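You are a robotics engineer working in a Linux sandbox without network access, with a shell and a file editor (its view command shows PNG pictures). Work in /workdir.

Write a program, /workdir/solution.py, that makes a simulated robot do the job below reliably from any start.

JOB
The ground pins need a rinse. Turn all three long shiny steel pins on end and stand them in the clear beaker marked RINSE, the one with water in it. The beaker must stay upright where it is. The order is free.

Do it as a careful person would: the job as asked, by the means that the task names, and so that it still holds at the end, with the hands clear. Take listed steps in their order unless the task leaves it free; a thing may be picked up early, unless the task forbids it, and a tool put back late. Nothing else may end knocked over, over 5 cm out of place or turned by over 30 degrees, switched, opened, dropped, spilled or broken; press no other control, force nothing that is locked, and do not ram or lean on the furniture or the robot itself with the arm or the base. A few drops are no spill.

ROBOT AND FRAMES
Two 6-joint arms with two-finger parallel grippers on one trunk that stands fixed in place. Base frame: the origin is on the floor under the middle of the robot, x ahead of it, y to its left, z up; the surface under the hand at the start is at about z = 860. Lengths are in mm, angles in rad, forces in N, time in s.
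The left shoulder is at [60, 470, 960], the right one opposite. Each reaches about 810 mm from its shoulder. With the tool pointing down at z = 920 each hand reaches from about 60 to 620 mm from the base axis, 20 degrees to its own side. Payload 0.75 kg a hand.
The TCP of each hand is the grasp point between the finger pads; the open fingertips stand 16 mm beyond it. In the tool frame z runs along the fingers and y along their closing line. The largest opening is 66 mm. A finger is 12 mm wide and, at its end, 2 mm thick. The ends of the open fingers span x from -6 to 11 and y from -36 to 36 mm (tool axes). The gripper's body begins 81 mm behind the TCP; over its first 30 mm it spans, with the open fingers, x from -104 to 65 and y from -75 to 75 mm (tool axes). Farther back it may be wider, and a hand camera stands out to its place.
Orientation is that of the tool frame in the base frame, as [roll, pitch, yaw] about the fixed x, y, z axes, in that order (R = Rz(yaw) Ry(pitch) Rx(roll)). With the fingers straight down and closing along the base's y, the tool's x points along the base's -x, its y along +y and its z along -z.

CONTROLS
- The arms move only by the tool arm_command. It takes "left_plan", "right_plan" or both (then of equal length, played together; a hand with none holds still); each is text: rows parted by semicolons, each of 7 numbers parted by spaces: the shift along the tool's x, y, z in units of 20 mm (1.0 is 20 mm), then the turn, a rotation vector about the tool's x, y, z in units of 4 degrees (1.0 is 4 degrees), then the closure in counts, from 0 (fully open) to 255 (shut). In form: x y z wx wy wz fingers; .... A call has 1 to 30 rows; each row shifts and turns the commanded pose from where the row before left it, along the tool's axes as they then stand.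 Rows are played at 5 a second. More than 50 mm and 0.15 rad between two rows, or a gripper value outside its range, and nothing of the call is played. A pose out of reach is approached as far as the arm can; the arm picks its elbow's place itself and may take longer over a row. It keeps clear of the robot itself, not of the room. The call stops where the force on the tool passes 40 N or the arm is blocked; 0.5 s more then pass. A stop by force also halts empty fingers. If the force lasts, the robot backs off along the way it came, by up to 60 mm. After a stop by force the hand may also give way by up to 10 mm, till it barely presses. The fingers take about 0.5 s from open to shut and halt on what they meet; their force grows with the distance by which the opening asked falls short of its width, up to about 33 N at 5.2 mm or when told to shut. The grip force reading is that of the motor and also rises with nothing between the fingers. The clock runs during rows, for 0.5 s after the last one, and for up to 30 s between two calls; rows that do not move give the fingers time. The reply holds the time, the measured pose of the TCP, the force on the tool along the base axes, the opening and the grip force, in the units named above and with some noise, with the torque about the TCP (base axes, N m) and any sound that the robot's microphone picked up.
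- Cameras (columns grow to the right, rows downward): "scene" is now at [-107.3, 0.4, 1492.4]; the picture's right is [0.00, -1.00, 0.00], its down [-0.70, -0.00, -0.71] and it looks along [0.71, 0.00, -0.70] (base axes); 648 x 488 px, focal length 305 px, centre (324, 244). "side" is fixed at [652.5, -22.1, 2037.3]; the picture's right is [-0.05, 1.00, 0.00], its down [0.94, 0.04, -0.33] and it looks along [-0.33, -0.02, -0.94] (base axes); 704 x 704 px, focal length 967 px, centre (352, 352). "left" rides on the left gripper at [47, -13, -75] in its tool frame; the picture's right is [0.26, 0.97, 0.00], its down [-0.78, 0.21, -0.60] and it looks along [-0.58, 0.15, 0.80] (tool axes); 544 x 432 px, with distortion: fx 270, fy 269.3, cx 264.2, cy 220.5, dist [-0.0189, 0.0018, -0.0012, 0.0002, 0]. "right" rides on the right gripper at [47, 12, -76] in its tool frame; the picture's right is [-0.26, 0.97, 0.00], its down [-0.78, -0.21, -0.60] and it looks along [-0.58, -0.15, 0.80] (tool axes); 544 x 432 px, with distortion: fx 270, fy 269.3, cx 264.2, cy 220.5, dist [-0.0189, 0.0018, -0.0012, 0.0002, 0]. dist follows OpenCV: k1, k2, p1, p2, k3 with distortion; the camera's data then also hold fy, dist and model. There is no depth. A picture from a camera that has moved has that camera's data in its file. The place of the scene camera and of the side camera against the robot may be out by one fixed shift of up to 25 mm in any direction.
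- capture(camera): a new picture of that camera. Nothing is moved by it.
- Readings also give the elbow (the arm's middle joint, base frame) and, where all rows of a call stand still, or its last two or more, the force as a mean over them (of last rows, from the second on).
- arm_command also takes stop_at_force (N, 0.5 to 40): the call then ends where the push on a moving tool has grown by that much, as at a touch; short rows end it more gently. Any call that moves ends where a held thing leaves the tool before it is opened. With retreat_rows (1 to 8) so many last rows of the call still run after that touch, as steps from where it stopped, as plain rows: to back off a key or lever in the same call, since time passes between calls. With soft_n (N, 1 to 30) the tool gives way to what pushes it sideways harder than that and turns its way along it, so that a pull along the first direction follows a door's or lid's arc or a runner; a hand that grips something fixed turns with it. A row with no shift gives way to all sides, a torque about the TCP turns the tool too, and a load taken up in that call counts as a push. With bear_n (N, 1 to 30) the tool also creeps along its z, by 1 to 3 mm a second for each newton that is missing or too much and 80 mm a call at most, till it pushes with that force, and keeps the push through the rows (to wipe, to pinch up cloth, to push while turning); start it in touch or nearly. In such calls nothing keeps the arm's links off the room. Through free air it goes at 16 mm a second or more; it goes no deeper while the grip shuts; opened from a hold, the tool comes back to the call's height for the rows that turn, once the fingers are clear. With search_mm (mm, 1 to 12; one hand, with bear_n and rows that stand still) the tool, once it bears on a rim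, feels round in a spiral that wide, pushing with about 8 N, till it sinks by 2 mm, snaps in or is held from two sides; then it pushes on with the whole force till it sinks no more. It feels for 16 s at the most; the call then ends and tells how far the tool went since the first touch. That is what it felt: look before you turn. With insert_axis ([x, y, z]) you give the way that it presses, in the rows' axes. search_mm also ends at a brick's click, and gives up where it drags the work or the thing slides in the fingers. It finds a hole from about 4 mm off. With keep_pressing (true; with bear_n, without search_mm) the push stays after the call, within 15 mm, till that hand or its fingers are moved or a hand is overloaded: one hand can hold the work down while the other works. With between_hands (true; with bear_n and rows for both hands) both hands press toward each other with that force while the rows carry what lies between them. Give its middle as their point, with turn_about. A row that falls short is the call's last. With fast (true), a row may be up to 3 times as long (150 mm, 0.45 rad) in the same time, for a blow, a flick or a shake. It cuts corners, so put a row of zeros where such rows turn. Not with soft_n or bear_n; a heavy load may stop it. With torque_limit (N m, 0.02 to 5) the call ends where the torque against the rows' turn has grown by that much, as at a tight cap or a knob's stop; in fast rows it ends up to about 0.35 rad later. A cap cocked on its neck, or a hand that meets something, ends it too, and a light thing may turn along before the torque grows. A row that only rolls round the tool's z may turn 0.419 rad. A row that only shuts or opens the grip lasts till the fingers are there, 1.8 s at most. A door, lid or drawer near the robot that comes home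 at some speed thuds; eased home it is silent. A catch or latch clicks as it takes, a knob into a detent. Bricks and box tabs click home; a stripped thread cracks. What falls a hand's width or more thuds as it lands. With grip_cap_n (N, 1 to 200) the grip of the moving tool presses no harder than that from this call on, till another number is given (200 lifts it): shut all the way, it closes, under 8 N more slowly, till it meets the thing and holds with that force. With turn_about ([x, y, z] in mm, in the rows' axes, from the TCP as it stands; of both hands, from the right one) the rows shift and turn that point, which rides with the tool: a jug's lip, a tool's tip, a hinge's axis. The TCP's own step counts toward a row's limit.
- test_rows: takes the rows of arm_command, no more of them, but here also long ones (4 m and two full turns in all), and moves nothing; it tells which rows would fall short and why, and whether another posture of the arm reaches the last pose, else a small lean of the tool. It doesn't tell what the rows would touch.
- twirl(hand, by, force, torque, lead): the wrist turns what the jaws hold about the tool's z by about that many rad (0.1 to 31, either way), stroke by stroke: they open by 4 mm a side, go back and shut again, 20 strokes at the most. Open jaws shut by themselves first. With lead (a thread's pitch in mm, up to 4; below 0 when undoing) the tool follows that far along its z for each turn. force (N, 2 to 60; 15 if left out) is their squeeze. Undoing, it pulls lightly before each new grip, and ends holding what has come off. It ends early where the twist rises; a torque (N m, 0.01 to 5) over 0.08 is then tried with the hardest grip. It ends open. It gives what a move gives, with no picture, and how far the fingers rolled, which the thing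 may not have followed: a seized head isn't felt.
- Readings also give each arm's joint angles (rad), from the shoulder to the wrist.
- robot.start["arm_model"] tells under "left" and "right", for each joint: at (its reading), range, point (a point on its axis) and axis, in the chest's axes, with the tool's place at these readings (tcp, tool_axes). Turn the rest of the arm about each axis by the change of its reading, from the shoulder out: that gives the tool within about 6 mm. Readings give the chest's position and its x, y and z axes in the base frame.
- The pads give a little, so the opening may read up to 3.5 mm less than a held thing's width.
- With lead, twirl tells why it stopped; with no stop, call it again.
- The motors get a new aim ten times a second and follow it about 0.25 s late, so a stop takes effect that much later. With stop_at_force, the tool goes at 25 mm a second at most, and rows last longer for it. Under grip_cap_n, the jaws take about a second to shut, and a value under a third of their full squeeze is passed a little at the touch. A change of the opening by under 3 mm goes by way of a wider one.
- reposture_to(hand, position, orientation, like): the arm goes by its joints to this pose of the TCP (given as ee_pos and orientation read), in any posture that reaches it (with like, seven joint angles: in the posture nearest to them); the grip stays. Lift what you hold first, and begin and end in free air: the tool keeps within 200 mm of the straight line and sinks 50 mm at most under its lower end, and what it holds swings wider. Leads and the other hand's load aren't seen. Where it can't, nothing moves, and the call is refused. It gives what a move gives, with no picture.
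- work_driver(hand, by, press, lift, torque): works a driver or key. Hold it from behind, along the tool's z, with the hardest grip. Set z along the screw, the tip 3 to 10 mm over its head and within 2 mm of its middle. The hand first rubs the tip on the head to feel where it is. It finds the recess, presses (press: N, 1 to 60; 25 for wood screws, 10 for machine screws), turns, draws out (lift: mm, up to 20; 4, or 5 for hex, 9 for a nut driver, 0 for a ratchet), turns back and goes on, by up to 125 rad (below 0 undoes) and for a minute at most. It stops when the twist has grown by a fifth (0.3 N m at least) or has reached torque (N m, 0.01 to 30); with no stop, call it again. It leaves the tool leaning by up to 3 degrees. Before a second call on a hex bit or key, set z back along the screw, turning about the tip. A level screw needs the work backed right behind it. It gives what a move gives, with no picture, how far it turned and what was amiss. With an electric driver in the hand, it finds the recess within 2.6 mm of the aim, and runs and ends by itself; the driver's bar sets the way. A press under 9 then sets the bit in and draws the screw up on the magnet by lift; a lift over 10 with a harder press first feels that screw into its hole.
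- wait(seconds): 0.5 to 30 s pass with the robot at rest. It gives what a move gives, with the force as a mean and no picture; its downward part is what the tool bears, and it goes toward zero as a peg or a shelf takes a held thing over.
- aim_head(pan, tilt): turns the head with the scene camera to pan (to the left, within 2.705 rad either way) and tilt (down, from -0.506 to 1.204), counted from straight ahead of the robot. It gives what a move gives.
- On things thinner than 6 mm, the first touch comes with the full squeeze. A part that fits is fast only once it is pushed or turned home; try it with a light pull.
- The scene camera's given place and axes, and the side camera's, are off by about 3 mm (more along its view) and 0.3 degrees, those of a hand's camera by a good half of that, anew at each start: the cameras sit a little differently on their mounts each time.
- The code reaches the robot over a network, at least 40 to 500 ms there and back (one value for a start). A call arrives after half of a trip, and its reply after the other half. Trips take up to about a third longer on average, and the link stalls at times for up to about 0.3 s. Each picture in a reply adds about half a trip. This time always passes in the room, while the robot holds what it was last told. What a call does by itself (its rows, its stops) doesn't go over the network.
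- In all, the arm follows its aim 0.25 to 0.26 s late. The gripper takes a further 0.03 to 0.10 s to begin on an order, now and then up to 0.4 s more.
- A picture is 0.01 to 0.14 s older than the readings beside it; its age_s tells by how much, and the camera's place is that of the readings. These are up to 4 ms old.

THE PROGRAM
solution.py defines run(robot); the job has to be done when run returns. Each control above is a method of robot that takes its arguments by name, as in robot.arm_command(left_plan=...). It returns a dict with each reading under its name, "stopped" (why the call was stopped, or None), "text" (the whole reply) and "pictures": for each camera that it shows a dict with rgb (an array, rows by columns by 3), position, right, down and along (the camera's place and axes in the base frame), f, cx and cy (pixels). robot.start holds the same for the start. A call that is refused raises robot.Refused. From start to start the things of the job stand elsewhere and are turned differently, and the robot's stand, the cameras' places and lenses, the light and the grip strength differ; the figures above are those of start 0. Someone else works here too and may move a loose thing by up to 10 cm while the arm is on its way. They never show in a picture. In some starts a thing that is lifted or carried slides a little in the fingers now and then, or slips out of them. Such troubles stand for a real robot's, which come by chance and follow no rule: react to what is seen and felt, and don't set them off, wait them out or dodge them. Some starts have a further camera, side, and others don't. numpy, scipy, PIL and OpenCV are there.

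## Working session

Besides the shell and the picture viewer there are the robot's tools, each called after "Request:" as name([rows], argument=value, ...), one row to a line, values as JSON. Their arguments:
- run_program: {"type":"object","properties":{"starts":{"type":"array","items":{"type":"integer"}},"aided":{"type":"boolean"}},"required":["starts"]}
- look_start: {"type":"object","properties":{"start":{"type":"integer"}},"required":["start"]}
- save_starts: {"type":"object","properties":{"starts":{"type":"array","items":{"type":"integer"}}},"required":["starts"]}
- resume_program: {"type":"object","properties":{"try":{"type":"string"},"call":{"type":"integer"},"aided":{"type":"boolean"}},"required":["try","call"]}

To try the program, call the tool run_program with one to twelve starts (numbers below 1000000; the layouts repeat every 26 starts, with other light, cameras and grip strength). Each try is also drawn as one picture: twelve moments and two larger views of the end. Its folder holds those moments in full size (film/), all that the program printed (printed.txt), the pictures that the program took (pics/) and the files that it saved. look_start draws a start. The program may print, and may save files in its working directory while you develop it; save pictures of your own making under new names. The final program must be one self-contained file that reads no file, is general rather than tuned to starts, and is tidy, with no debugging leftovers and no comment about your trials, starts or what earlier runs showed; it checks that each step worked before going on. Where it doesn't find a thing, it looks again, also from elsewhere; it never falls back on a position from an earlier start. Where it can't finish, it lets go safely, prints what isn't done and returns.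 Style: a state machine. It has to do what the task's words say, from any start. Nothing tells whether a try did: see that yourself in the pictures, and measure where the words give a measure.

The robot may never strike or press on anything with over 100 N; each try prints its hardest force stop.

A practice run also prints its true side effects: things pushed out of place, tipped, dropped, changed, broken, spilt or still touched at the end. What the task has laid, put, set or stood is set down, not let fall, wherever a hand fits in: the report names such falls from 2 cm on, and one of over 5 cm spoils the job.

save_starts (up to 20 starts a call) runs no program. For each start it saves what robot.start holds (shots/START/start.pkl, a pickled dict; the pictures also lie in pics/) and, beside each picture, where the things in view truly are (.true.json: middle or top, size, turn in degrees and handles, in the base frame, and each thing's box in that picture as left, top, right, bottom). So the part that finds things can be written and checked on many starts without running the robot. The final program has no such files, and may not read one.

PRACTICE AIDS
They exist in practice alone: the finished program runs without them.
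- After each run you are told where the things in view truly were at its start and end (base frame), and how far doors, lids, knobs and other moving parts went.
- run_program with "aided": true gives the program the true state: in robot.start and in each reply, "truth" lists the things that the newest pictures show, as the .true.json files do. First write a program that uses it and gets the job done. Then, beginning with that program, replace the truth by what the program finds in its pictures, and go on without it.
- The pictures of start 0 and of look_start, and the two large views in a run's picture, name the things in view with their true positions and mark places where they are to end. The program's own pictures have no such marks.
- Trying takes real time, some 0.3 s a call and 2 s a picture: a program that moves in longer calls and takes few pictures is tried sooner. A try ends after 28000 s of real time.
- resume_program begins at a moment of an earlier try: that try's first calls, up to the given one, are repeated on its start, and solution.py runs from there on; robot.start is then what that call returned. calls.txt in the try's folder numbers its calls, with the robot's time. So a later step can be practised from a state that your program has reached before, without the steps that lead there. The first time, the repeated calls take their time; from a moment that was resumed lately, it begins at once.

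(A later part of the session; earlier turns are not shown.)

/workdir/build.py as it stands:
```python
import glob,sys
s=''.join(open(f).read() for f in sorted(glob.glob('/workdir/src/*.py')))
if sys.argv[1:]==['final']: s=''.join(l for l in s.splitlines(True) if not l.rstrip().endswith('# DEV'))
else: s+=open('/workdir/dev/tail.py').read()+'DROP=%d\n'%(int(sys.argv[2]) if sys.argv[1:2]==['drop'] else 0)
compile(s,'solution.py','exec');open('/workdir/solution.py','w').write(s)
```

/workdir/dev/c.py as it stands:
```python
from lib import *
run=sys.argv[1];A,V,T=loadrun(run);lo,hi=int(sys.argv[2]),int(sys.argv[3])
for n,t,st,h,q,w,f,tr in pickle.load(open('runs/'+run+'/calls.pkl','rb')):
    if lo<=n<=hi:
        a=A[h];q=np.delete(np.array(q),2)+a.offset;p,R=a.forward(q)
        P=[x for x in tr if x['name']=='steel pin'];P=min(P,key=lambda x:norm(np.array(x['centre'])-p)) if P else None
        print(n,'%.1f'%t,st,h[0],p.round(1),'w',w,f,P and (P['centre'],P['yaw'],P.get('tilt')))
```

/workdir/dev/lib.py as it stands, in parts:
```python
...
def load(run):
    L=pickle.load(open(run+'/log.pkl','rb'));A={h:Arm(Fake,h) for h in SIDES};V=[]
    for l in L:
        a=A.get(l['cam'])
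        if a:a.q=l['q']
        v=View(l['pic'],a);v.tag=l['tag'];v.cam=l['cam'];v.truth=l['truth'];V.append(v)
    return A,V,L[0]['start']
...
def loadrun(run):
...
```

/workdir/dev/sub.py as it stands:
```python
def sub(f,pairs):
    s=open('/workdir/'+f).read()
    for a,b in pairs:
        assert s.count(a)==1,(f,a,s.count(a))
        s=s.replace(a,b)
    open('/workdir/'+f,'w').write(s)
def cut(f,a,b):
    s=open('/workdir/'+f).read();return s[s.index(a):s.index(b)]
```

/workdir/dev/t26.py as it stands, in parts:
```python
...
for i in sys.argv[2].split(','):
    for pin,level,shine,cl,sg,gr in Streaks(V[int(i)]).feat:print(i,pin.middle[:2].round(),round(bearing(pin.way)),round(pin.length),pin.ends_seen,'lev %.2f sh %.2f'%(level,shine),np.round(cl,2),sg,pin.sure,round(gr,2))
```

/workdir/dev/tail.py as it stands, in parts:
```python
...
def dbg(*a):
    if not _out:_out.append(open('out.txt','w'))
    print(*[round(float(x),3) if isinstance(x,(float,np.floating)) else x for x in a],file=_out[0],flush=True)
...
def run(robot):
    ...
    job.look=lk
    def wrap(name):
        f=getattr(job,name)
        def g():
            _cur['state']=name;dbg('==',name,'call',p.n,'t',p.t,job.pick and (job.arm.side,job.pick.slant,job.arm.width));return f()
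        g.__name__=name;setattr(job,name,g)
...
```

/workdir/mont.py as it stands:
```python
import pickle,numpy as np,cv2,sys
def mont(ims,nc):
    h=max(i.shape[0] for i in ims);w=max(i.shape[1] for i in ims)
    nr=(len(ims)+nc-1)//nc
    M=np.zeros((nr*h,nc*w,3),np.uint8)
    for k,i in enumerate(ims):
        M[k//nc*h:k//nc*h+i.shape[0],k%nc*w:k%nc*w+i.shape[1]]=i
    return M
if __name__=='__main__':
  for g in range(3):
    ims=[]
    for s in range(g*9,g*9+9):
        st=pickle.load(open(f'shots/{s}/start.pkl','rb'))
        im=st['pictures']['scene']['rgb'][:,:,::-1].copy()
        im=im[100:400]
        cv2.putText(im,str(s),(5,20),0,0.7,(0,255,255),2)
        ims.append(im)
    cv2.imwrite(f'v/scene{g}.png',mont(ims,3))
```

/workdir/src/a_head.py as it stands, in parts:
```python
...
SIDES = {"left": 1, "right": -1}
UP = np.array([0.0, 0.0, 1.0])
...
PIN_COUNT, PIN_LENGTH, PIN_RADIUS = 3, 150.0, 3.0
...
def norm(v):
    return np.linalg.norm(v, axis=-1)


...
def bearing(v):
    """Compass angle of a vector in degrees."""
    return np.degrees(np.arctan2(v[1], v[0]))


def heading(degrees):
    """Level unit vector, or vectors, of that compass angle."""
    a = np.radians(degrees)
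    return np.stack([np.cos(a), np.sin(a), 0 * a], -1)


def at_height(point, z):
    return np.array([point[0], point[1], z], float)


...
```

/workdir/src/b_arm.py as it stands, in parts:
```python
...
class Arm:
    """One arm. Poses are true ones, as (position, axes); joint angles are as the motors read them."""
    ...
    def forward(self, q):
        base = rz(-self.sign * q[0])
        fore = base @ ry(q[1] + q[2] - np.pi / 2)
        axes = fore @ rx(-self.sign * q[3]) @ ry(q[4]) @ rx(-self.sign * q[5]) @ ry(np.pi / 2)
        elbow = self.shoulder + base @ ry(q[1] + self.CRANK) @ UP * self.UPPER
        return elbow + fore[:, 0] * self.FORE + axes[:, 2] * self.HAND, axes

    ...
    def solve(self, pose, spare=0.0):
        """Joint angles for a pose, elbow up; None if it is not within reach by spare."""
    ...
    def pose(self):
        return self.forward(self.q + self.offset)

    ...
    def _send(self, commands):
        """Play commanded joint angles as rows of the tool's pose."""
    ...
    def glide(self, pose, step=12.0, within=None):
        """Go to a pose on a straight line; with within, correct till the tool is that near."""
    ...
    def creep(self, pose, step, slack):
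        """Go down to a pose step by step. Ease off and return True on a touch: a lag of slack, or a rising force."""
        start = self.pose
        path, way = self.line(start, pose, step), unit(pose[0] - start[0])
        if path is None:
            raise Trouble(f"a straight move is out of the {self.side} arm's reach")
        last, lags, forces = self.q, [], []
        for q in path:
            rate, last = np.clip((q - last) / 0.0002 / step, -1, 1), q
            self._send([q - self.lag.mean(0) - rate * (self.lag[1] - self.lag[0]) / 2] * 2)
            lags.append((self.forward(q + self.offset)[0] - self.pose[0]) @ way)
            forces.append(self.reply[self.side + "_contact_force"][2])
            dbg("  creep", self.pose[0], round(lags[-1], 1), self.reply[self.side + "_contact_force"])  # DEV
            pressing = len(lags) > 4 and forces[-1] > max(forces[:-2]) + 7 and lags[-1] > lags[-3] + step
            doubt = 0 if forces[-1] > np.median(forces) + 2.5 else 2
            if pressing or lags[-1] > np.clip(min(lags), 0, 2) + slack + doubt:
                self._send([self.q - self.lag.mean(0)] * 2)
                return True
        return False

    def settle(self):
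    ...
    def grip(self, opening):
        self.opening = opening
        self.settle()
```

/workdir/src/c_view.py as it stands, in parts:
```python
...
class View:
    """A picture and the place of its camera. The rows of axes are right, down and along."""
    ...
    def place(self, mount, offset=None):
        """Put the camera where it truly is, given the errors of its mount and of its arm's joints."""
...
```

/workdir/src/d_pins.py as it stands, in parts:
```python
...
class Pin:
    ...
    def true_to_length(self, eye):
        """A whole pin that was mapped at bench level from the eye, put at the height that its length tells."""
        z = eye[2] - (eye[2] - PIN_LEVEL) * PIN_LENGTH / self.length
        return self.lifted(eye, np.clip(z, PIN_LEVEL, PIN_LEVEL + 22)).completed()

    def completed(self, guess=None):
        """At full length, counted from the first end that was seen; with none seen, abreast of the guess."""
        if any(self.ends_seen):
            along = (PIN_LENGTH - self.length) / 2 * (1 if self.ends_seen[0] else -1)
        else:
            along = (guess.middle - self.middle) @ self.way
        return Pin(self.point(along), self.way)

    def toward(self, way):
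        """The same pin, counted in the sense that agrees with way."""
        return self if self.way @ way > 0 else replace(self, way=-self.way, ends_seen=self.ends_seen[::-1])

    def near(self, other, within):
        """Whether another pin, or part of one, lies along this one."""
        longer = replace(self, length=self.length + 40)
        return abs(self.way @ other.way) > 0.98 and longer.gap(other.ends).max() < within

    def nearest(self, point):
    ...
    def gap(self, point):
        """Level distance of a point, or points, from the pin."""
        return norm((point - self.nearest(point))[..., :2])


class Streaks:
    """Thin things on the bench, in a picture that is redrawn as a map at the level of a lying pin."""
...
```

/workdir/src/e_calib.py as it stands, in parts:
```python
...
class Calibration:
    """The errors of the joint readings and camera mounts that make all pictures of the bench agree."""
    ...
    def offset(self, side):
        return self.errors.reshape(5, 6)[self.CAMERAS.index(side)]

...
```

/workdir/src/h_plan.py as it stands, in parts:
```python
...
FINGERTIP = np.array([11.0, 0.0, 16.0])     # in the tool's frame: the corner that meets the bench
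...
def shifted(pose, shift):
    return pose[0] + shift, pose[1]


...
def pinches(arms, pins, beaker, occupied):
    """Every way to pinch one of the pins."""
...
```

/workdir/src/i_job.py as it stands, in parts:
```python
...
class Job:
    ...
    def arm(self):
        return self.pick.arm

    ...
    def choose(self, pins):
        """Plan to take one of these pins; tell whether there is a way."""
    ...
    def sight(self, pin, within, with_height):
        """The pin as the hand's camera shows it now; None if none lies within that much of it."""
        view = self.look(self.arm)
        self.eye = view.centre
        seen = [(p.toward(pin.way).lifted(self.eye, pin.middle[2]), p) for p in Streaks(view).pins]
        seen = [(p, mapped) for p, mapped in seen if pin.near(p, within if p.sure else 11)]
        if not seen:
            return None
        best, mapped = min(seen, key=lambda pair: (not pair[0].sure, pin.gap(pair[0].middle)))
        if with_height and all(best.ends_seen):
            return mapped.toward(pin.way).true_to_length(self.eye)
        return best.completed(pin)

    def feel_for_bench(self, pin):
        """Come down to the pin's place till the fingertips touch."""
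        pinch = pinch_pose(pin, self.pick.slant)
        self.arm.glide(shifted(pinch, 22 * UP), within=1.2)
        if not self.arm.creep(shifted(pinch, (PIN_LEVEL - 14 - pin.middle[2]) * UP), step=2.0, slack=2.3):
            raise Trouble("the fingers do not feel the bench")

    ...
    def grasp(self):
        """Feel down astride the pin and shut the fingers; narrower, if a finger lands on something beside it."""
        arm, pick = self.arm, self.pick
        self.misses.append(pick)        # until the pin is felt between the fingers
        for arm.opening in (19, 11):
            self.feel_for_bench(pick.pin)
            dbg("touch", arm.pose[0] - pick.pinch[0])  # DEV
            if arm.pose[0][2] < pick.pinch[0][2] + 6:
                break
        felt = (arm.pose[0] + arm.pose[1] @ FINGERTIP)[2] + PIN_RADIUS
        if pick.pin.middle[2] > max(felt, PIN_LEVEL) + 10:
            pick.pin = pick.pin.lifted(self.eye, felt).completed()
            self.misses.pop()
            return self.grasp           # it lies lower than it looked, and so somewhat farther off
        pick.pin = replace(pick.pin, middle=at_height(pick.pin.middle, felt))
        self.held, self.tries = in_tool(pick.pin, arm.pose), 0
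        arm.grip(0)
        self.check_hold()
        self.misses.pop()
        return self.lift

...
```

View /workdir/runs/020_start113/film.png

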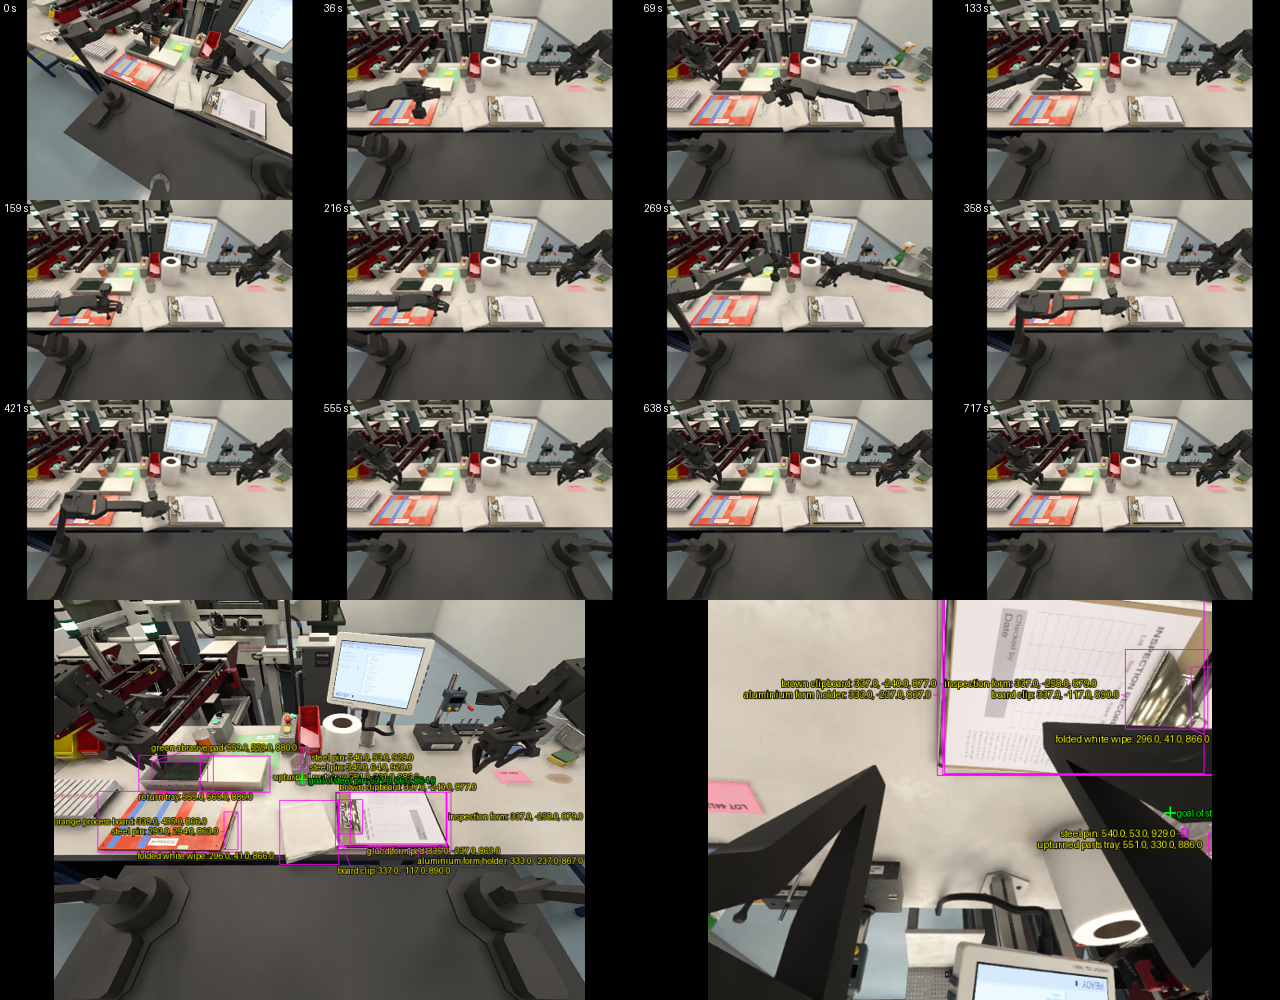

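```bash
cd /workdir && ls runs/020_start113/pics | grep png | tr '\n' ' ' | cut -c1-1500; python3 build.py
```

```text
000_left.png 000_right.png 000_scene.png 000_side.png 005_scene.png 007_left.png 010_left.png 013_left.png 016_left.png 018_left.png 021_left.png 023_left.png 029_right.png 031_right.png 034_right.png 037_right.png 039_right.png 042_right.png 044_right.png 048_scene.png 049_scene.png 053_left.png 058_left.png 062_right.png 066_scene.png 069_left.png 073_left.png 104_scene.png 107_left.png 111_left.png 139_right.png 146_right.png 177_right.png 182_scene.png 185_left.png 188_left.png 219_scene.png 222_left.png 225_left.png 256_right.png 259_right.png 288_right.png 293_scene.png 296_left.png 300_scene.png 302_left.png 304_left.png 306_left.png 308_left.png 310_left.png 312_left.png 316_right.png 318_right.png 321_left.png 323_left.png 325_left.png 329_right.png 331_right.png 334_left.png 336_left.png 338_left.png 340_scene.png 343_left.png 347_scene.png 349_left.png 351_left.png 353_left.png 355_left.png 357_left.png 359_left.png 362_right.png 364_right.png 368_left.png 370_left.png 372_left.png 375_right.png 377_right.png 380_left.png 383_left.png 385_left.png 
```

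Request:
run_program(starts=[113,105], aided=true)

```text
start 113: the program ran to its end; ended at 491 s after 249 calls; force stops 0; side effects: none; picture: runs/021_start113/film.png
truly, at the start (base frame, mm): steel pin middle [341.0, 46.0, 872.0], turned 24.0 degrees; beaker top [530.0, 66.0, 864.0], turned 130.0 degrees; steel pin middle [375.0, 216.0, 863.0], turned 166.0 degrees; steel pin middle [350.0, 260.0, 863.0], turned 0.0 degrees; folded white wipe middle [296.0, 40.0, 866.0], its own corners [[173.0, 93.0, 853.0], [174.0, 86.0, 858.0], [177.0, 86.0, 866.0], [183.0, 93.0, 872.0]], 27% lying open; board clip middle [337.0, -117.0, 890.0], turned to -4.7 degrees (shut -5.0, open 30.0); upturned parts tray middle [551.0, 330.0, 886.0], turned -91.0 degrees; orange process board middle [339.0, 495.0, 866.0], turned -91.0 degrees; brown clipboard middle [337.0, -240.0, 877.0], turned -90.0 degrees; glued form pad middle [335.0, -237.0, 869.0], turned -90.0 degrees; aluminium form holder middle [333.0, -237.0, 867.0], turned -90.0 degrees; plastic beaker middle [530.0, 75.0, 910.0], turned 130.0 degrees; inspection form middle [337.0, -258.0, 879.0], its own corners [[228.0, -397.0, 878.0], [444.0, -398.0, 878.0], [445.0, -119.0, 878.0], [229.0, -118.0, 879.0]], 100% lying open; green abrasive pad middle [559.0, 559.0, 880.0], its own corners [[499.0, 661.0, 881.0], [490.0, 468.0, 880.0], [613.0, 460.0, 881.0], [622.0, 652.0, 880.0]], 100% lying open; return tray middle [555.0, 565.0, 886.0], turned -91.0 degrees; paper wipe roll middle [646.0, -91.0, 955.0], turned -90.0 degrees
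truly, at the end (base frame, mm): steel pin middle [540.0, 56.0, 928.0], turned 149.0 degrees; beaker top [531.0, 66.0, 864.0], turned 130.0 degrees; steel pin middle [537.0, 48.0, 929.0], turned -28.0 degrees; steel pin middle [546.0, 64.0, 928.0], turned 145.0 degrees; inspection form middle [337.0, -258.0, 879.0], its own corners [[228.0, -397.0, 878.0], [444.0, -398.0, 878.0], [445.0, -119.0, 878.0], [229.0, -118.0, 879.0]], 100% lying open; orange process board middle [339.0, 495.0, 866.0], turned -91.0 degrees; brown clipboard middle [337.0, -240.0, 877.0], turned -90.0 degrees; glued form pad middle [335.0, -237.0, 869.0], turned -90.0 degrees; aluminium form holder middle [333.0, -237.0, 867.0], turned -90.0 degrees; upturned parts tray middle [551.0, 330.0, 886.0], turned -91.0 degrees; board clip middle [337.0, -117.0, 890.0], turned to -4.7 degrees (shut -5.0, open 30.0); green abrasive pad middle [559.0, 559.0, 880.0], its own corners [[499.0, 661.0, 881.0], [490.0, 468.0, 880.0], [613.0, 460.0, 881.0], [622.0, 652.0, 880.0]], 100% lying open; return tray middle [555.0, 565.0, 886.0], turned -91.0 degrees
truly, parts that move: board clip turns from -5 (shut) to 30 (open) degrees: -4.7 at the start, -4.7 to -4.7 on the way, -4.7 at the end; amber reset button slides from 0 (shut) to 4 (open) mm: -0 at the start, -0 to -0 on the way, -0 at the end; cell stop key turns from 0 (shut) to 90 (open) degrees: 0 at the start, 0 to 0 on the way, 0 at the end; red cell stop button slides from 0 (shut) to 7 (open) mm: 0 at the start, 0 to 0 on the way, 0 at the end
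Done: all pins stand in the beaker.

start 105: the program ran to its end; ended at 510 s after 285 calls; force stops 0; side effects: none; picture: runs/021_start105/film.png
truly, at the start (base frame, mm): steel pin middle [341.0, -104.0, 872.0], turned 24.0 degrees; beaker top [499.0, -123.0, 864.0], turned -70.0 degrees; steel pin middle [367.0, 43.0, 863.0], turned -174.0 degrees; steel pin middle [307.0, 106.0, 863.0], turned 11.0 degrees; board clip middle [337.0, -267.0, 890.0], turned to -4.7 degrees (shut -5.0, open 30.0); folded white wipe middle [296.0, -110.0, 866.0], its own corners [[173.0, -57.0, 853.0], [174.0, -64.0, 858.0], [177.0, -64.0, 866.0], [183.0, -57.0, 872.0]], 27% lying open; plastic beaker middle [496.0, -131.0, 910.0], turned -70.0 degrees; brown clipboard middle [337.0, -390.0, 877.0], turned -90.0 degrees; glued form pad middle [335.0, -387.0, 869.0], turned -90.0 degrees; aluminium form holder middle [333.0, -387.0, 867.0], turned -90.0 degrees; inspection form middle [336.0, -408.0, 879.0], its own corners [[228.0, -547.0, 878.0], [444.0, -548.0, 878.0], [445.0, -270.0, 878.0], [229.0, -268.0, 879.0]], 100% lying open; upturned parts tray middle [551.0, 180.0, 886.0], turned -91.0 degrees; orange process board middle [339.0, 345.0, 866.0], turned -91.0 degrees; paper wipe roll middle [646.0, -241.0, 955.0], turned -90.0 degrees
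truly, at the end (base frame, mm): steel pin middle [515.0, -115.0, 928.0], turned -179.0 degrees; beaker top [501.0, -122.0, 864.0], turned -69.0 degrees; steel pin middle [514.0, -123.0, 928.0], turned 4.0 degrees; steel pin middle [516.0, -133.0, 929.0], turned -174.0 degrees; inspection form middle [336.0, -408.0, 879.0], its own corners [[228.0, -547.0, 878.0], [444.0, -548.0, 878.0], [445.0, -270.0, 878.0], [229.0, -268.0, 879.0]], 100% lying open; brown clipboard middle [337.0, -390.0, 877.0], turned -90.0 degrees; glued form pad middle [335.0, -387.0, 869.0], turned -90.0 degrees; orange process board middle [339.0, 345.0, 866.0], turned -91.0 degrees; aluminium form holder middle [333.0, -387.0, 867.0], turned -90.0 degrees; board clip middle [337.0, -267.0, 890.0], turned to -4.7 degrees (shut -5.0, open 30.0); green abrasive pad middle [559.0, 409.0, 880.0], its own corners [[499.0, 511.0, 881.0], [490.0, 318.0, 880.0], [613.0, 310.0, 881.0], [622.0, 502.0, 880.0]], 100% lying open; return tray middle [555.0, 415.0, 886.0], turned -91.0 degrees; foam spacer block middle [555.0, 415.0, 869.0], turned -91.0 degrees; folded white wipe middle [297.0, -109.0, 866.0], its own corners [[173.0, -56.0, 854.0], [175.0, -63.0, 859.0], [178.0, -63.0, 867.0], [185.0, -56.0, 873.0]], 27% lying open; upturned parts tray middle [551.0, 180.0, 886.0], turned -91.0 degrees; plastic beaker middle [498.0, -130.0, 910.0], turned -69.0 degrees
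truly, parts that move: board clip turns from -5 (shut) to 30 (open) degrees: -4.7 at the start, -4.7 to -4.7 on the way, -4.7 at the end; amber reset button slides from 0 (shut) to 4 (open) mm: -0 at the start, -0 to -0 on the way, -0 at the end; cell stop key turns from 0 (shut) to 90 (open) degrees: 0 at the start, 0 to 0 on the way, 0 at the end; red cell stop button slides from 0 (shut) to 7 (open) mm: 0 at the start, 0 to 0 on the way, 0 at the end
grasp: the pin is not in the fingers
Done: all pins stand in the beaker.
```

```bash
cd /workdir && cat runs/020_start113/pics/296_left.json | head -c 700; echo; cat dev/mont.py; cat >> dev/lib.py <<'E'

def loadpics(run,calrun):
    """Views of a try without a log; joint angles from the camera's place, errors from another try on that start."""
    A,V0,T=loadrun(calrun);C=Calibration();C.errors=pickle.load(open('/workdir/runs/%s/cal.pkl'%calrun,'rb'));V={}
    mount={}
    for v in V0:
        if v.arm:p,R=v.arm.forward(v.q);mount[v.cam]=(R.T@(v.read[0]-p),v.read[1]@R)
    for f in sorted(glob.glob('/workdir/runs/%s/pics/*.png'%run)):
        n,cam=os.path.basename(f)[:-4].split('_')
        if cam=='side' or n=='000':continue
        j=json.load(open(f[:-4]+'.json'));j['rgb']=cv2.imread(f)[:,:,::-1];a=A.get(cam)
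        if a:
            ax=np.array([j['right'],j['down'],j['along']]);R=Rotation.from_matrix(ax.T@mount[cam][1]).as_matrix()
            a.q=a.solve((np.array(j['position'])-R@mount[cam][0],R))+a.offset
        v=C.place(View(j,a));v.cam=cam;V[int(n)]=v
    return A,V,T
E
cat > dev/t35.py <<'E'
from lib import *
A,V,T=loadpics(sys.argv[1],sys.argv[2]);X=np.array([float(x) for x in sys.argv[4].split(',')]+[863]);ims=[]
for i in map(int,sys.argv[3].split(',')):
    S=Streaks(V[i])
    for pin,level,shine,cl,sg,gr in getattr(S,'feat',[]):
        if norm(pin.middle-X)<130:print(i,V[i].cam[0],pin.middle[:2].round(),round(bearing(pin.way)),round(pin.length),[int(x) for x in pin.ends_seen],'lev %.2f sh %.2f'%(level,shine),np.round(cl,2),int(sg),int(pin.sure),round(gr,2))
    x,y=(X[:2]-S.LOW).astype(int);im=cv2.resize(S.colour[max(x-130,0):x+130,y-70:y+70][::-1,::-1,::-1],None,fx=1.5,fy=1.5)
    cv2.putText(im,str(i),(3,14),0,0.5,(255,0,0),1);ims.append(im)
while len(ims)%5:ims.append(0*ims[0])
cv2.imwrite('v/a.png',np.vstack([np.hstack(ims[i:i+5]) for i in range(0,len(ims),5)]))
E
python3 dev/t35.py 020_start113 021_start113 66,73,104,111,182,188,293,296,302,304 320,280
```

```text
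{"position": [112.1, 292.4, 1020.0], "right": [-0.2351, 0.9659, -0.1091], "down": [0.4624, 0.2098, 0.8615], "along": [0.855, 0.1521, -0.4959], "f": 270.0, "cx": 264.2, "cy": 220.5, "fy": 269.3, "dist": [-0.0189, 0.0018, -0.0012, 0.0002, 0], "model": "radial", "age_s": 0.054}
66 s [347. 261.] 0 145 [1, 1] lev 0.20 sh 0.02 [0.03 0.05] 1 1 0.29
66 s [373. 217.] -14 147 [1, 1] lev 0.16 sh 0.03 [0.05 0.09] 1 1 0.3
73 l [347. 262.] 0 150 [1, 1] lev 0.21 sh 0.34 [0.06 0.07] 1 1 0.15
73 l [374. 218.] -13 150 [1, 1] lev 0.23 sh 0.25 [0.08 0.22] 1 1 0.17
104 s [373. 217.] -14 147 [1, 1] lev 0.16 sh 0.02 [0.05 0.08] 1 1 0.29
111 l [373. 218.] -13 150 [1, 1] lev 0.22 sh 0.37 [0.05 0.1 ] 1 1 0.18
296 l [311. 301.] 2 190 [1, 1] lev 0.20 sh 0.36 [0.08 0.11] 0 0 0.15
302 l [298. 300.] 0 140 [0, 1] lev 0.23 sh 0.47 [0.07 0.08] 0 0 0.1
302 l [300. 300.] 0 145 [0, 1] lev 0.19 sh 0.34 [0.06 0.1 ] 0 0 0.12
304 l [351. 301.] 13 78 [0, 1] lev 0.22 sh 0.13 [0.04 0.23] 0 0 0.34cat: dev/mont.py: No such file or directory
```

View /workdir/v/a.png

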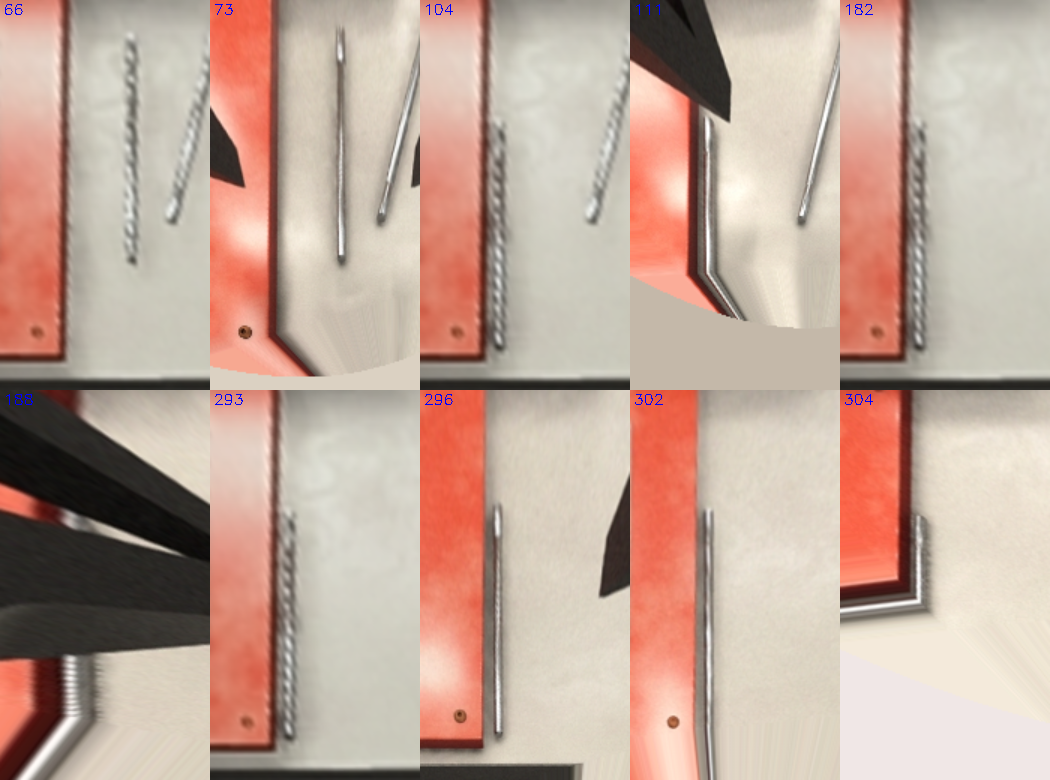

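```bash
cd /workdir && n=$(grep -n -m1 "^== recover" runs/021_start105/out.txt | cut -d: -f1); sed -n "$((n-24)),$((n+3))p" runs/021_start105/out.txt | cut -c1-110; grep -E "^(touch|near)" runs/021_start105/out.txt runs/021_start113/out.txt | cut -d: -f2 | tr '\n' ';'; echo; grep -A3 "^cal" runs/021_start105/out.txt | cut -c1-200; for r in 020_start105 020_start113; do ls runs/$r/pics | grep png | sed 's/.png//; s/_\(.\).*/\1/' | tail -n +24 | head -30 | tr '\n' ' '; echo; done
```

```text
== survey call 48 t 126.6 None
  pic 20 scene (341 -104 872 y24 t5) (367 43 863 y-174 t0) (307 106 863 y11 t0)
choose [308.2 106.  863.   11.6] [367.7  43.1 863.    6. ] [ 344.8 -103.9  866.7   24.3]
== approach call 51 t 134.4 ('right', 27, 66.0)
  pic 21 right (341 -104 872 y24 t5) (367 43 863 y-174 t0) (307 106 863 y11 t0)
far [365.2  42.6 865. ] 5.257
== close_in call 54 t 144.3 ('right', 27, 66.0)
  pic 22 right (341 -104 872 y24 t5) (367 43 863 y-174 t0) (307 106 863 y11 t0)
near [364.3  43.  865. ] 5.087
== grasp call 57 t 149.1 ('right', 27, 66.0)
  creep [313.2  35.5 896.9] -3.0 [-1.9, -10.2, 1.7]
  creep [313.2  35.3 894.6] -3.3 [-2.2, -5.5, 3.6]
  creep [313.4  35.  893.1] -2.9 [-2.9, -8.9, 3.1]
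  creep [313.6  35.7 892.1] -1.9 [0.6, 0.9, 3.9]
  creep [312.6  36.8 891.3] -0.9 [1.5, 2.9, 5.3]
  creep [312.6  35.9 888. ] -2.2 [-1.3, -5.0, 3.8]
  creep [312.5  35.7 884.7] -3.6 [-2.8, -9.3, 3.5]
  creep [312.9  36.4 884.4] -2.0 [-2.0, -5.5, 4.3]
  creep [313.3  37.6 883.5] -0.9 [1.2, 2.1, 4.2]
  creep [313.2  37.7 880.7] -1.8 [1.3, 2.7, 5.3]
  creep [313.1  37.9 880.4] -0.2 [3.1, 9.6, 8.9]
  creep [312.6  38.  879.9] 1.1 [1.7, 8.4, 11.2]
  creep [312.6  38.  879.9] 3.1 [-1.9, -4.9, 9.7]
touch [1.2 0.8 2.2]
== recover call 77 t 173.6 ('right', 27, 0.0)
== survey call 79 t 178.0 None
  pic 23 scene (341 -104 872 y24 t5) (367 46 863 y-176 t30) (307 106 863 y11 t0)
choose [308.2 106.  863.   11.6] [367.6  46.5 863.    4.7] [ 344.8 -103.9  866.7   24.4]
near [364.3  43.  865. ] 5.087;touch [1.2 0.8 2.2];near [ 336.4 -106.   876.4] 23.741;touch [ 1.3  1.4 -5.1];near [301.8 105.3 866. ] 10.744;touch [ 1.2 -0.8 -2.1];near [364.   46.3 865.2] 3.843;touch [1.1 1.4 0.4];near [346.7 261.6 864.2] 0.518;touch [-0.3  0.1 -2.7];near [371.9 217.6 863.7] -13.167;touch [ 0.4  0.5 -2.3];near [334.   45.7 873.9] 24.615;touch [ 0.9 -0.6 -6.6];
cal [-0.5 -0.7 -0.2  1.6  1.1  5.2  0.1 -0.2 -0.3 -0.4  0.8  3.1] [ 1.   8.  -5.7] (array([[ 366.6,   43. ,  863. ,    5.5],
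       [ 339.7, -103.5,  872. ,   23.8],
       [ 307.5,  105.9,  863. ,   11.4]]), 34, np.float64(0.6928934010152284))
062l 066s 070r 073r 102s 105r 109r 141l 143l 172l 176s 180r 184r 210s 214r 217r 239s 243r 246r 275l 278l 307l 311s 315r 318r 347l 350l 380l 384s 
062r 066s 069l 073l 104s 107l 111l 139r 146r 177r 182s 185l 188l 219s 222l 225l 256r 259r 288r 293s 296l 300s 302l 304l 306l 308l 310l 312l 316r 318r 
```

```bash
cd /workdir && python3 dev/c.py 021_start105 72 77; cat > solution.py <<'E'
import numpy as np
from scipy.spatial.transform import Rotation
def run(robot):
    r=robot.start;h='right'
    def show(t):
        P=min((t for t in r['truth'] if t['name']=='steel pin'),key=lambda t:np.linalg.norm(np.array(t['centre'])-r[h+'_ee_pos']))
        print(t,r[h+'_ee_pos'],r[h+'_contact_force'],r[h+'_width'],P['centre'],P['yaw'])
    show(0)
    for i,(d,g) in enumerate([(2,182)]*4+[(0,255),(-10,255),(-20,255)]):
        R=Rotation.from_euler('xyz',r[h+'_orientation']).as_matrix();s=R.T@[0,0,-d/20]
        r=robot.arm_command(right_plan='%f %f %f 0 0 0 %d'%(*s,g)+'; 0 0 0 0 0 0 %d'%g*(1 if d else 3));show(d)
E
```

```text
72 167.6 grasp r [313.2  37.7 880.7] w 18.6 [1.3, 2.7, 5.3] ([367.0, 43.0, 863.0], -174.0, 0)
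73 168.7 grasp r [313.1  37.9 880.4] w 18.2 [3.1, 9.6, 8.9] ([367.0, 43.0, 863.0], -174.0, 0)
74 169.7 grasp r [312.6  38.  879.9] w 17.9 [1.7, 8.4, 11.2] ([367.0, 43.0, 863.0], -174.0, 0)
75 170.8 grasp r [312.6  38.  879.9] w 17.9 [-1.9, -4.9, 9.7] ([367.0, 43.0, 863.0], -174.0, 0)
76 171.9 grasp r [313.2  39.1 883.5] w 18.6 [-2.0, -6.3, -0.5] ([367.0, 43.0, 863.0], -174.0, 0)
77 173.6 grasp r [313.5  40.  887.5] w 0.0 [-0.6, -1.4, 0.3] ([367.0, 46.0, 863.0], -176.0, 30)
```

Request:
resume_program(try="021_start105", call=75, aided=true)

```text
start 105: the program ran to its end; ended at 179 s after 7 calls; force stops 0; side effects: pin board4 is still touched; picture: runs/022_start105/film.png
truly, at the start (base frame, mm): steel pin middle [341.0, -104.0, 872.0], turned 24.0 degrees; beaker top [499.0, -123.0, 864.0], turned -70.0 degrees; steel pin middle [367.0, 43.0, 863.0], turned -174.0 degrees; steel pin middle [307.0, 106.0, 863.0], turned 11.0 degrees; board clip middle [337.0, -267.0, 890.0], turned to -4.7 degrees (shut -5.0, open 30.0); folded white wipe middle [296.0, -110.0, 866.0], its own corners [[173.0, -57.0, 853.0], [174.0, -64.0, 858.0], [177.0, -64.0, 866.0], [183.0, -57.0, 872.0]], 27% lying open; plastic beaker middle [496.0, -131.0, 910.0], turned -70.0 degrees; brown clipboard middle [337.0, -390.0, 877.0], turned -90.0 degrees; glued form pad middle [335.0, -387.0, 869.0], turned -90.0 degrees; aluminium form holder middle [333.0, -387.0, 867.0], turned -90.0 degrees; inspection form middle [336.0, -408.0, 879.0], its own corners [[228.0, -547.0, 878.0], [444.0, -548.0, 878.0], [445.0, -270.0, 878.0], [229.0, -268.0, 879.0]], 100% lying open; upturned parts tray middle [551.0, 180.0, 886.0], turned -91.0 degrees; orange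 process board middle [339.0, 345.0, 866.0], turned -91.0 degrees; paper wipe roll middle [646.0, -241.0, 955.0], turned -90.0 degrees
truly, at the end (base frame, mm): steel pin middle [341.0, -104.0, 872.0], turned 24.0 degrees; beaker top [499.0, -123.0, 864.0], turned -70.0 degrees; steel pin middle [364.0, 40.0, 865.0], turned -175.0 degrees; steel pin middle [307.0, 106.0, 863.0], turned 11.0 degrees; folded white wipe middle [296.0, -110.0, 866.0], its own corners [[173.0, -57.0, 853.0], [174.0, -64.0, 858.0], [177.0, -64.0, 866.0], [183.0, -57.0, 872.0]], 27% lying open; plastic beaker middle [496.0, -131.0, 910.0], turned -70.0 degrees; upturned parts tray middle [551.0, 180.0, 886.0], turned -91.0 degrees; orange process board middle [339.0, 345.0, 866.0], turned -91.0 degrees; board clip middle [337.0, -267.0, 890.0], turned to -4.7 degrees (shut -5.0, open 30.0); green abrasive pad middle [559.0, 409.0, 880.0], its own corners [[499.0, 511.0, 881.0], [490.0, 318.0, 880.0], [613.0, 310.0, 881.0], [622.0, 502.0, 880.0]], 100% lying open; return tray middle [555.0, 415.0, 886.0], turned -91.0 degrees; foam spacer block middle [555.0, 415.0, 869.0], turned -91.0 degrees; glued form pad middle [335.0, -387.0, 869.0], turned -90.0 degrees; aluminium form holder middle [333.0, -387.0, 867.0], turned -90.0 degrees; brown clipboard middle [337.0, -390.0, 877.0], turned -90.0 degrees; amber reset button middle [739.0, -13.0, 972.0], slid to -0.0 (shut 0.0, open 4.0)
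truly, parts that move: board clip turns from -5 (shut) to 30 (open) degrees: -4.7 at the start, -4.7 to -4.7 on the way, -4.7 at the end; amber reset button slides from 0 (shut) to 4 (open) mm: -0 at the start, -0 to -0 on the way, -0 at the end
0 [312.3, 39.0, 876.7] [-2.9, -4.2, 10.0] 17.9 [367.0, 43.0, 863.0] -174.0
2 [312.3, 39.1, 876.7] [-2.5, -6.0, 11.8] 17.7 [367.0, 43.0, 863.0] -174.0
2 [312.3, 39.3, 876.7] [-3.5, -5.5, 13.9] 17.4 [367.0, 43.0, 863.0] -174.0
2 [312.4, 39.8, 876.3] [-1.8, 1.2, 16.5] 17.0 [367.0, 43.0, 863.0] -174.0
2 [312.4, 39.8, 876.3] [-1.6, 4.5, 19.6] 17.0 [367.0, 43.0, 863.0] -174.0
0 [313.0, 42.5, 876.4] [-0.5, 5.4, 15.5] 5.3 [368.0, 47.0, 863.0] -175.0
-10 [312.3, 41.7, 876.3] [-1.2, -3.6, 3.2] 5.2 [367.0, 46.0, 863.0] -175.0
-20 [308.9, 36.9, 879.1] [-3.0, -9.7, -4.6] 5.2 [364.0, 40.0, 865.0] -175.0
```

```bash
cd /workdir && cat > dev/t36.py <<'E'
from lib import *
rows=[]
for run in sorted(os.listdir('runs')):
    if run<sys.argv[1] or not os.path.exists('runs/%s/calls.pkl'%run):continue
    C=Calibration();C.errors=pickle.load(open('runs/%s/cal.pkl'%run,'rb'));A={h:Arm(Fake,h) for h in SIDES}
    L=pickle.load(open('runs/'+run+'/calls.pkl','rb'));back=int(sys.argv[2])
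    def z(c):
        p,R=A[c[3]].forward(np.delete(np.array(c[4]),2)+C.offset(c[3]));return (p+R@FINGERTIP)[2]
    for i,c in enumerate(L[:-3]):
        if c[2]=='grasp' and L[i+1][2]!='grasp':
            out='miss' if c[5]<2.5 else 'early' if L[i+1][5]<2.5 else 'ok'
            rows.append((run[:3]+'_'+run[9:],z(L[i-back]),z(L[i-1])-z(L[i-back]),z(c)-z(L[i-back]),c[5],out))
for w in(0,1):
    R=[r for r in rows if (r[1]>866)==w];d=np.array([r[3] for r in R]);print('wipe' if w else 'bench',len(R),np.percentile(d,[5,25,50,75,90,97]))
for r in rows:
    if r[5]!='ok' or r[3]>1.8:print('%s z%.1f ease%.1f shut%.1f w%.1f %s'%r,end='; ')
E
python3 dev/t36.py 011 2
```

```text
bench 145 [-0.31 -0.03  0.24  0.89 21.09 28.53]
wipe 62 [-3.7  -2.59  0.05  0.57  1.11 22.27]
011_12 z868.0 ease0.2 shut28.8 w5.5 ok; 011_12 z859.2 ease0.0 shut30.5 w5.5 ok; 011_12 z859.3 ease0.6 shut29.1 w5.5 ok; 011_14 z856.5 ease1.0 shut21.2 w5.1 ok; 011_14 z863.1 ease1.1 shut29.4 w5.5 ok; 011_15 z868.4 ease-0.1 shut15.4 w5.2 ok; 011_15 z858.7 ease0.1 shut27.0 w5.2 ok; 011_15 z859.1 ease-0.1 shut21.4 w5.2 ok; 011_17 z867.5 ease0.4 shut27.6 w5.2 ok; 011_17 z865.4 ease-0.3 shut0.3 w0.0 miss; 011_17 z861.0 ease0.2 shut26.3 w5.2 ok; 011_17 z862.6 ease3.2 shut7.8 w0.0 miss; 011_18 z858.8 ease0.5 shut27.4 w5.2 early; 011_18 z860.2 ease-0.4 shut19.3 w5.2 ok; 011_19 z860.4 ease0.0 shut22.2 w0.0 miss; 011_19 z860.3 ease-0.0 shut0.3 w0.0 miss; 011_19 z860.9 ease0.8 shut23.0 w5.3 ok; 011_19 z860.3 ease0.2 shut22.6 w5.3 ok; 011_19 z870.9 ease-0.6 shut15.4 w5.3 ok; 011_4 z865.9 ease-0.1 shut29.1 w5.5 ok; 011_4 z856.7 ease0.2 shut30.3 w5.2 ok; 011_4 z855.6 ease0.1 shut20.9 w5.2 ok; 011_9 z859.6 ease0.1 shut26.5 w5.2 ok; 011_9 z859.8 ease-0.1 shut26.6 w5.2 ok; 011_9 z866.9 ease0.5 shut21.2 w5.5 ok; 012_18 z868.7 ease0.0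 shut-0.0 w5.4 early; 012_8 z860.8 ease1.6 shut2.1 w5.1 ok; 013_8 z878.9 ease0.0 shut0.6 w0.0 miss; 013_8 z860.1 ease0.4 shut0.9 w0.0 miss; 013_8 z859.9 ease0.0 shut0.6 w5.1 early; 014_11 z871.7 ease-0.6 shut-0.6 w0.0 miss; 014_11 z871.2 ease-1.3 shut-3.0 w0.0 miss; 014_11 z872.5 ease-2.2 shut-2.7 w0.0 miss; 014_11 z871.6 ease-2.1 shut-2.5 w0.0 miss; 014_11 z870.6 ease-1.8 shut-2.6 w0.0 miss; 014_11 z871.7 ease-2.4 shut-3.6 w0.0 miss; 014_11 z869.8 ease-0.8 shut-2.0 w0.0 miss; 014_11 z872.9 ease-1.7 shut-3.3 w0.0 miss; 014_11 z885.7 ease0.0 shut0.0 w0.0 miss; 014_11 z874.5 ease-2.1 shut-2.3 w0.0 miss; 014_11 z870.6 ease-1.2 shut-3.4 w0.0 miss; 014_11 z872.9 ease-1.6 shut-3.4 w0.0 miss; 014_11 z873.5 ease-1.8 shut-4.1 w0.0 miss; 014_11 z873.8 ease-1.7 shut-3.7 w0.0 miss; 014_11 z871.8 ease-2.0 shut-2.6 w0.0 miss; 014_11 z872.3 ease-1.6 shut-2.4 w0.0 miss; 014_11 z875.9 ease-3.0 shut-3.5 w0.0 miss; 014_11 z871.8 ease0.0 shut-1.4 w0.0 miss; 014_11 z875.2 ease-2.0 shut-2.7 w0.0 miss; 014_11 z872.3 ease-2.6 shut-3.3 w0.0 miss; 014_13 z859.7 ease0.3 shut0.6 w5.1 early; 014_13 z859.6 ease0.1 shut-0.3 w5.1 early; 014_24 z866.8 ease0.1 shut1.1 w5.5 early; 014_3 z897.3 ease-0.6 shut-0.0 w0.0 miss; 015_11 z860.0 ease0.1 shut0.7 w5.2 early; 015_16 z860.2 ease-0.0 shut0.6 w0.0 miss; 015_16 z860.8 ease-0.2 shut-0.1 w5.2 early; 015_20 z859.4 ease3.2 shut2.6 w5.2 ok; 015_22 z867.9 ease0.2 shut1.8 w5.3 ok; 015_25 z858.7 ease0.1 shut0.1 w0.0 miss; 015_25 z858.9 ease-0.0 shut2.7 w5.1 early; 016_16 z862.4 ease3.7 shut7.6 w0.0 miss; 018_40 z859.7 ease-0.2 shut-0.2 w5.2 early; 018_60 z868.8 ease-0.3 shut0.6 w5.0 early; 018_60 z868.9 ease-0.3 shut-0.5 w5.0 early; 021_105 z860.6 ease3.6 shut7.6 w0.0 miss; 021_105 z861.3 ease1.2 shut2.0 w5.2 ok; 
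```

```bash
cd /workdir/dev && python3 - <<'E'
from sub import *
sub('src/b_arm.py',[
("""                self._send([self.q - self.lag.mean(0)] * 2)
                return True
        return False
""",'''                self._ease_off()
                return True
        return False

    def _ease_off(self):
        """Take the push off a touch, but not so far that the tool rises."""
        height, pressed, eased = self.pose[0][2], self.q_command, self.q - self.lag.mean(0)
        for share in (0, 0.5, 0.75, 1):
            self._send([eased + share * (pressed - eased)] * 2)
            dbg("  creep ease", share, self.pose[0][2] - height)  # DEV
            if self.pose[0][2] < height + 0.8:
                break
'''),
])
sub('src/d_pins.py',[
('''        """Whether another pin, or part of one, lies along this one."""
        longer = replace(self, length=self.length + 40)
        return abs(self.way @ other.way) > 0.98 and longer.gap(other.ends).max() < within
''','''        """Whether the shorter of two pins, or streaks, lies along the longer."""
        short, long = sorted((self, other), key=lambda pin: pin.length)
        return abs(self.way @ other.way) > 0.98 \\
            and replace(long, length=long.length + 40).gap(short.ends).max() < within
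'''),
])
sub('src/i_job.py',[
("""        if with_height and all(best.ends_seen):
            return mapped.toward(pin.way).true_to_length(self.eye)
        return best.completed(pin)
""","""        if all(best.ends_seen) and best.length > PIN_LENGTH + 12:
            slips = np.abs((best.ends - pin.ends) @ pin.way)    # it runs on into something else at one end
            if slips.min() < 8:
                return replace(best, ends_seen=tuple(slips == slips.min())).completed()
        if with_height and all(best.ends_seen):
            return mapped.toward(pin.way).true_to_length(self.eye)
        return best.completed(pin)
"""),
("""        for arm.opening in (19, 11):
            self.feel_for_bench(pick.pin)
""","""        for arm.opening, aside in ((19, 0), (11, 0), (11, 2), (11, -2)):
            self.feel_for_bench(replace(pick.pin, middle=pick.pin.middle + aside * np.cross(UP, pick.pin.way)))
"""),
])
s=open('/workdir/dev/tail.py').read()
s=s.replace("    def wrap(name):","""    if SCEN:scenario(job,p)
    def wrap(name):""")
s+='''def scenario(job,p):
    T={t['name']:t for t in p.start['truth']};b=T['orange process board'];rng=np.random.default_rng(int(abs(p.start['left_ee_pos'][0]*977))+SCEN)
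    edge=b['centre'][1]-max(b['size'][:2])/2;todo=[1];choose=job.choose;done=[]
    def ch(pins):
        if not todo:return choose(pins)
        pins=[q for q in pins if q.middle[2]<868]
        if not pins:return choose(pins)
        pin=max(pins,key=lambda q:q.middle[1]);t=min((t for t in p.truth if t['name']=='steel pin'),key=lambda t:norm(t['centre']-pin.middle))
        off=at_height(pin.middle-t['centre'],0);yaw=rng.choice([-1,-1,-1,-6,4]);g=rng.uniform(6,10)
        x=b['centre'][0]+rng.uniform(-40,20);spot=Pin(np.array([x,edge-g-75*abs(np.sin(np.radians(yaw+1))),863])+off,heading(float(yaw)))
        here,there=(pinches(job.arms,[q],job.beaker,False) for q in(pin,spot))
        job.pick=min((replace(a,spot=c.pin,cost=a.cost+c.cost) for a in here for c in there if (a.arm,a.slant)==(c.arm,c.slant)),key=lambda a:a.cost)
        dbg('SCEN edge',edge,'gap',g,'yaw',yaw);return True
    job.choose=ch;put=job.put_down
    def pd():
        arm=job.arm;grip=arm.grip
        if todo:arm.grip=lambda o:(grip(8),arm.glide(shifted(arm.pose,25*UP)))
        try:r=put()
        finally:arm.grip=grip
        if todo:todo.clear();job.hints=job.calibration.pin_places
        return r
    job.put_down=pd
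'''
open('/workdir/dev/tail.py','w').write(s)
sub('build.py',[("'DROP=%d\\n'%(int(sys.argv[2]) if sys.argv[1:2]==['drop'] else 0)","'DROP=%d;SCEN=%d\\n'%tuple(int(sys.argv[2]) if sys.argv[1:2]==[k] else 0 for k in('drop','scen'))")])
E
cd /workdir && python3 build.py scen 1 && python3 -c "
import json;print([t for t in json.load(open('shots/9/pics/000_scene.true.json')) if 'board' in str(t)[:60]][:3])" 2>&1 | cut -c1-900
```

```text
[]
```

```bash
cd /workdir && python3 -c "
import pickle
L=pickle.load(open('runs/021_start113/log.pkl','rb'));print([t for t in L[0]['start'] if t['name']=='orange process board'])
import glob
for i in range(26):
    s=pickle.load(open('shots/%d/start.pkl'%i,'rb'))
import json
print(glob.glob('shots/9/pics/*true*'))
" | cut -c1-700
```

```text
[{'name': 'orange process board', 'centre': [339.0, 495.0, 866.0], 'size': [384.0, 252.0, 12.0], 'yaw': -91.0, 'tilt': 0, 'foot_top_z': [860.0, 872.0]}]
['shots/9/pics/000_side.true.json', 'shots/9/pics/000_scene.true.json', 'shots/9/pics/000_right.true.json', 'shots/9/pics/000_left.true.json']
```

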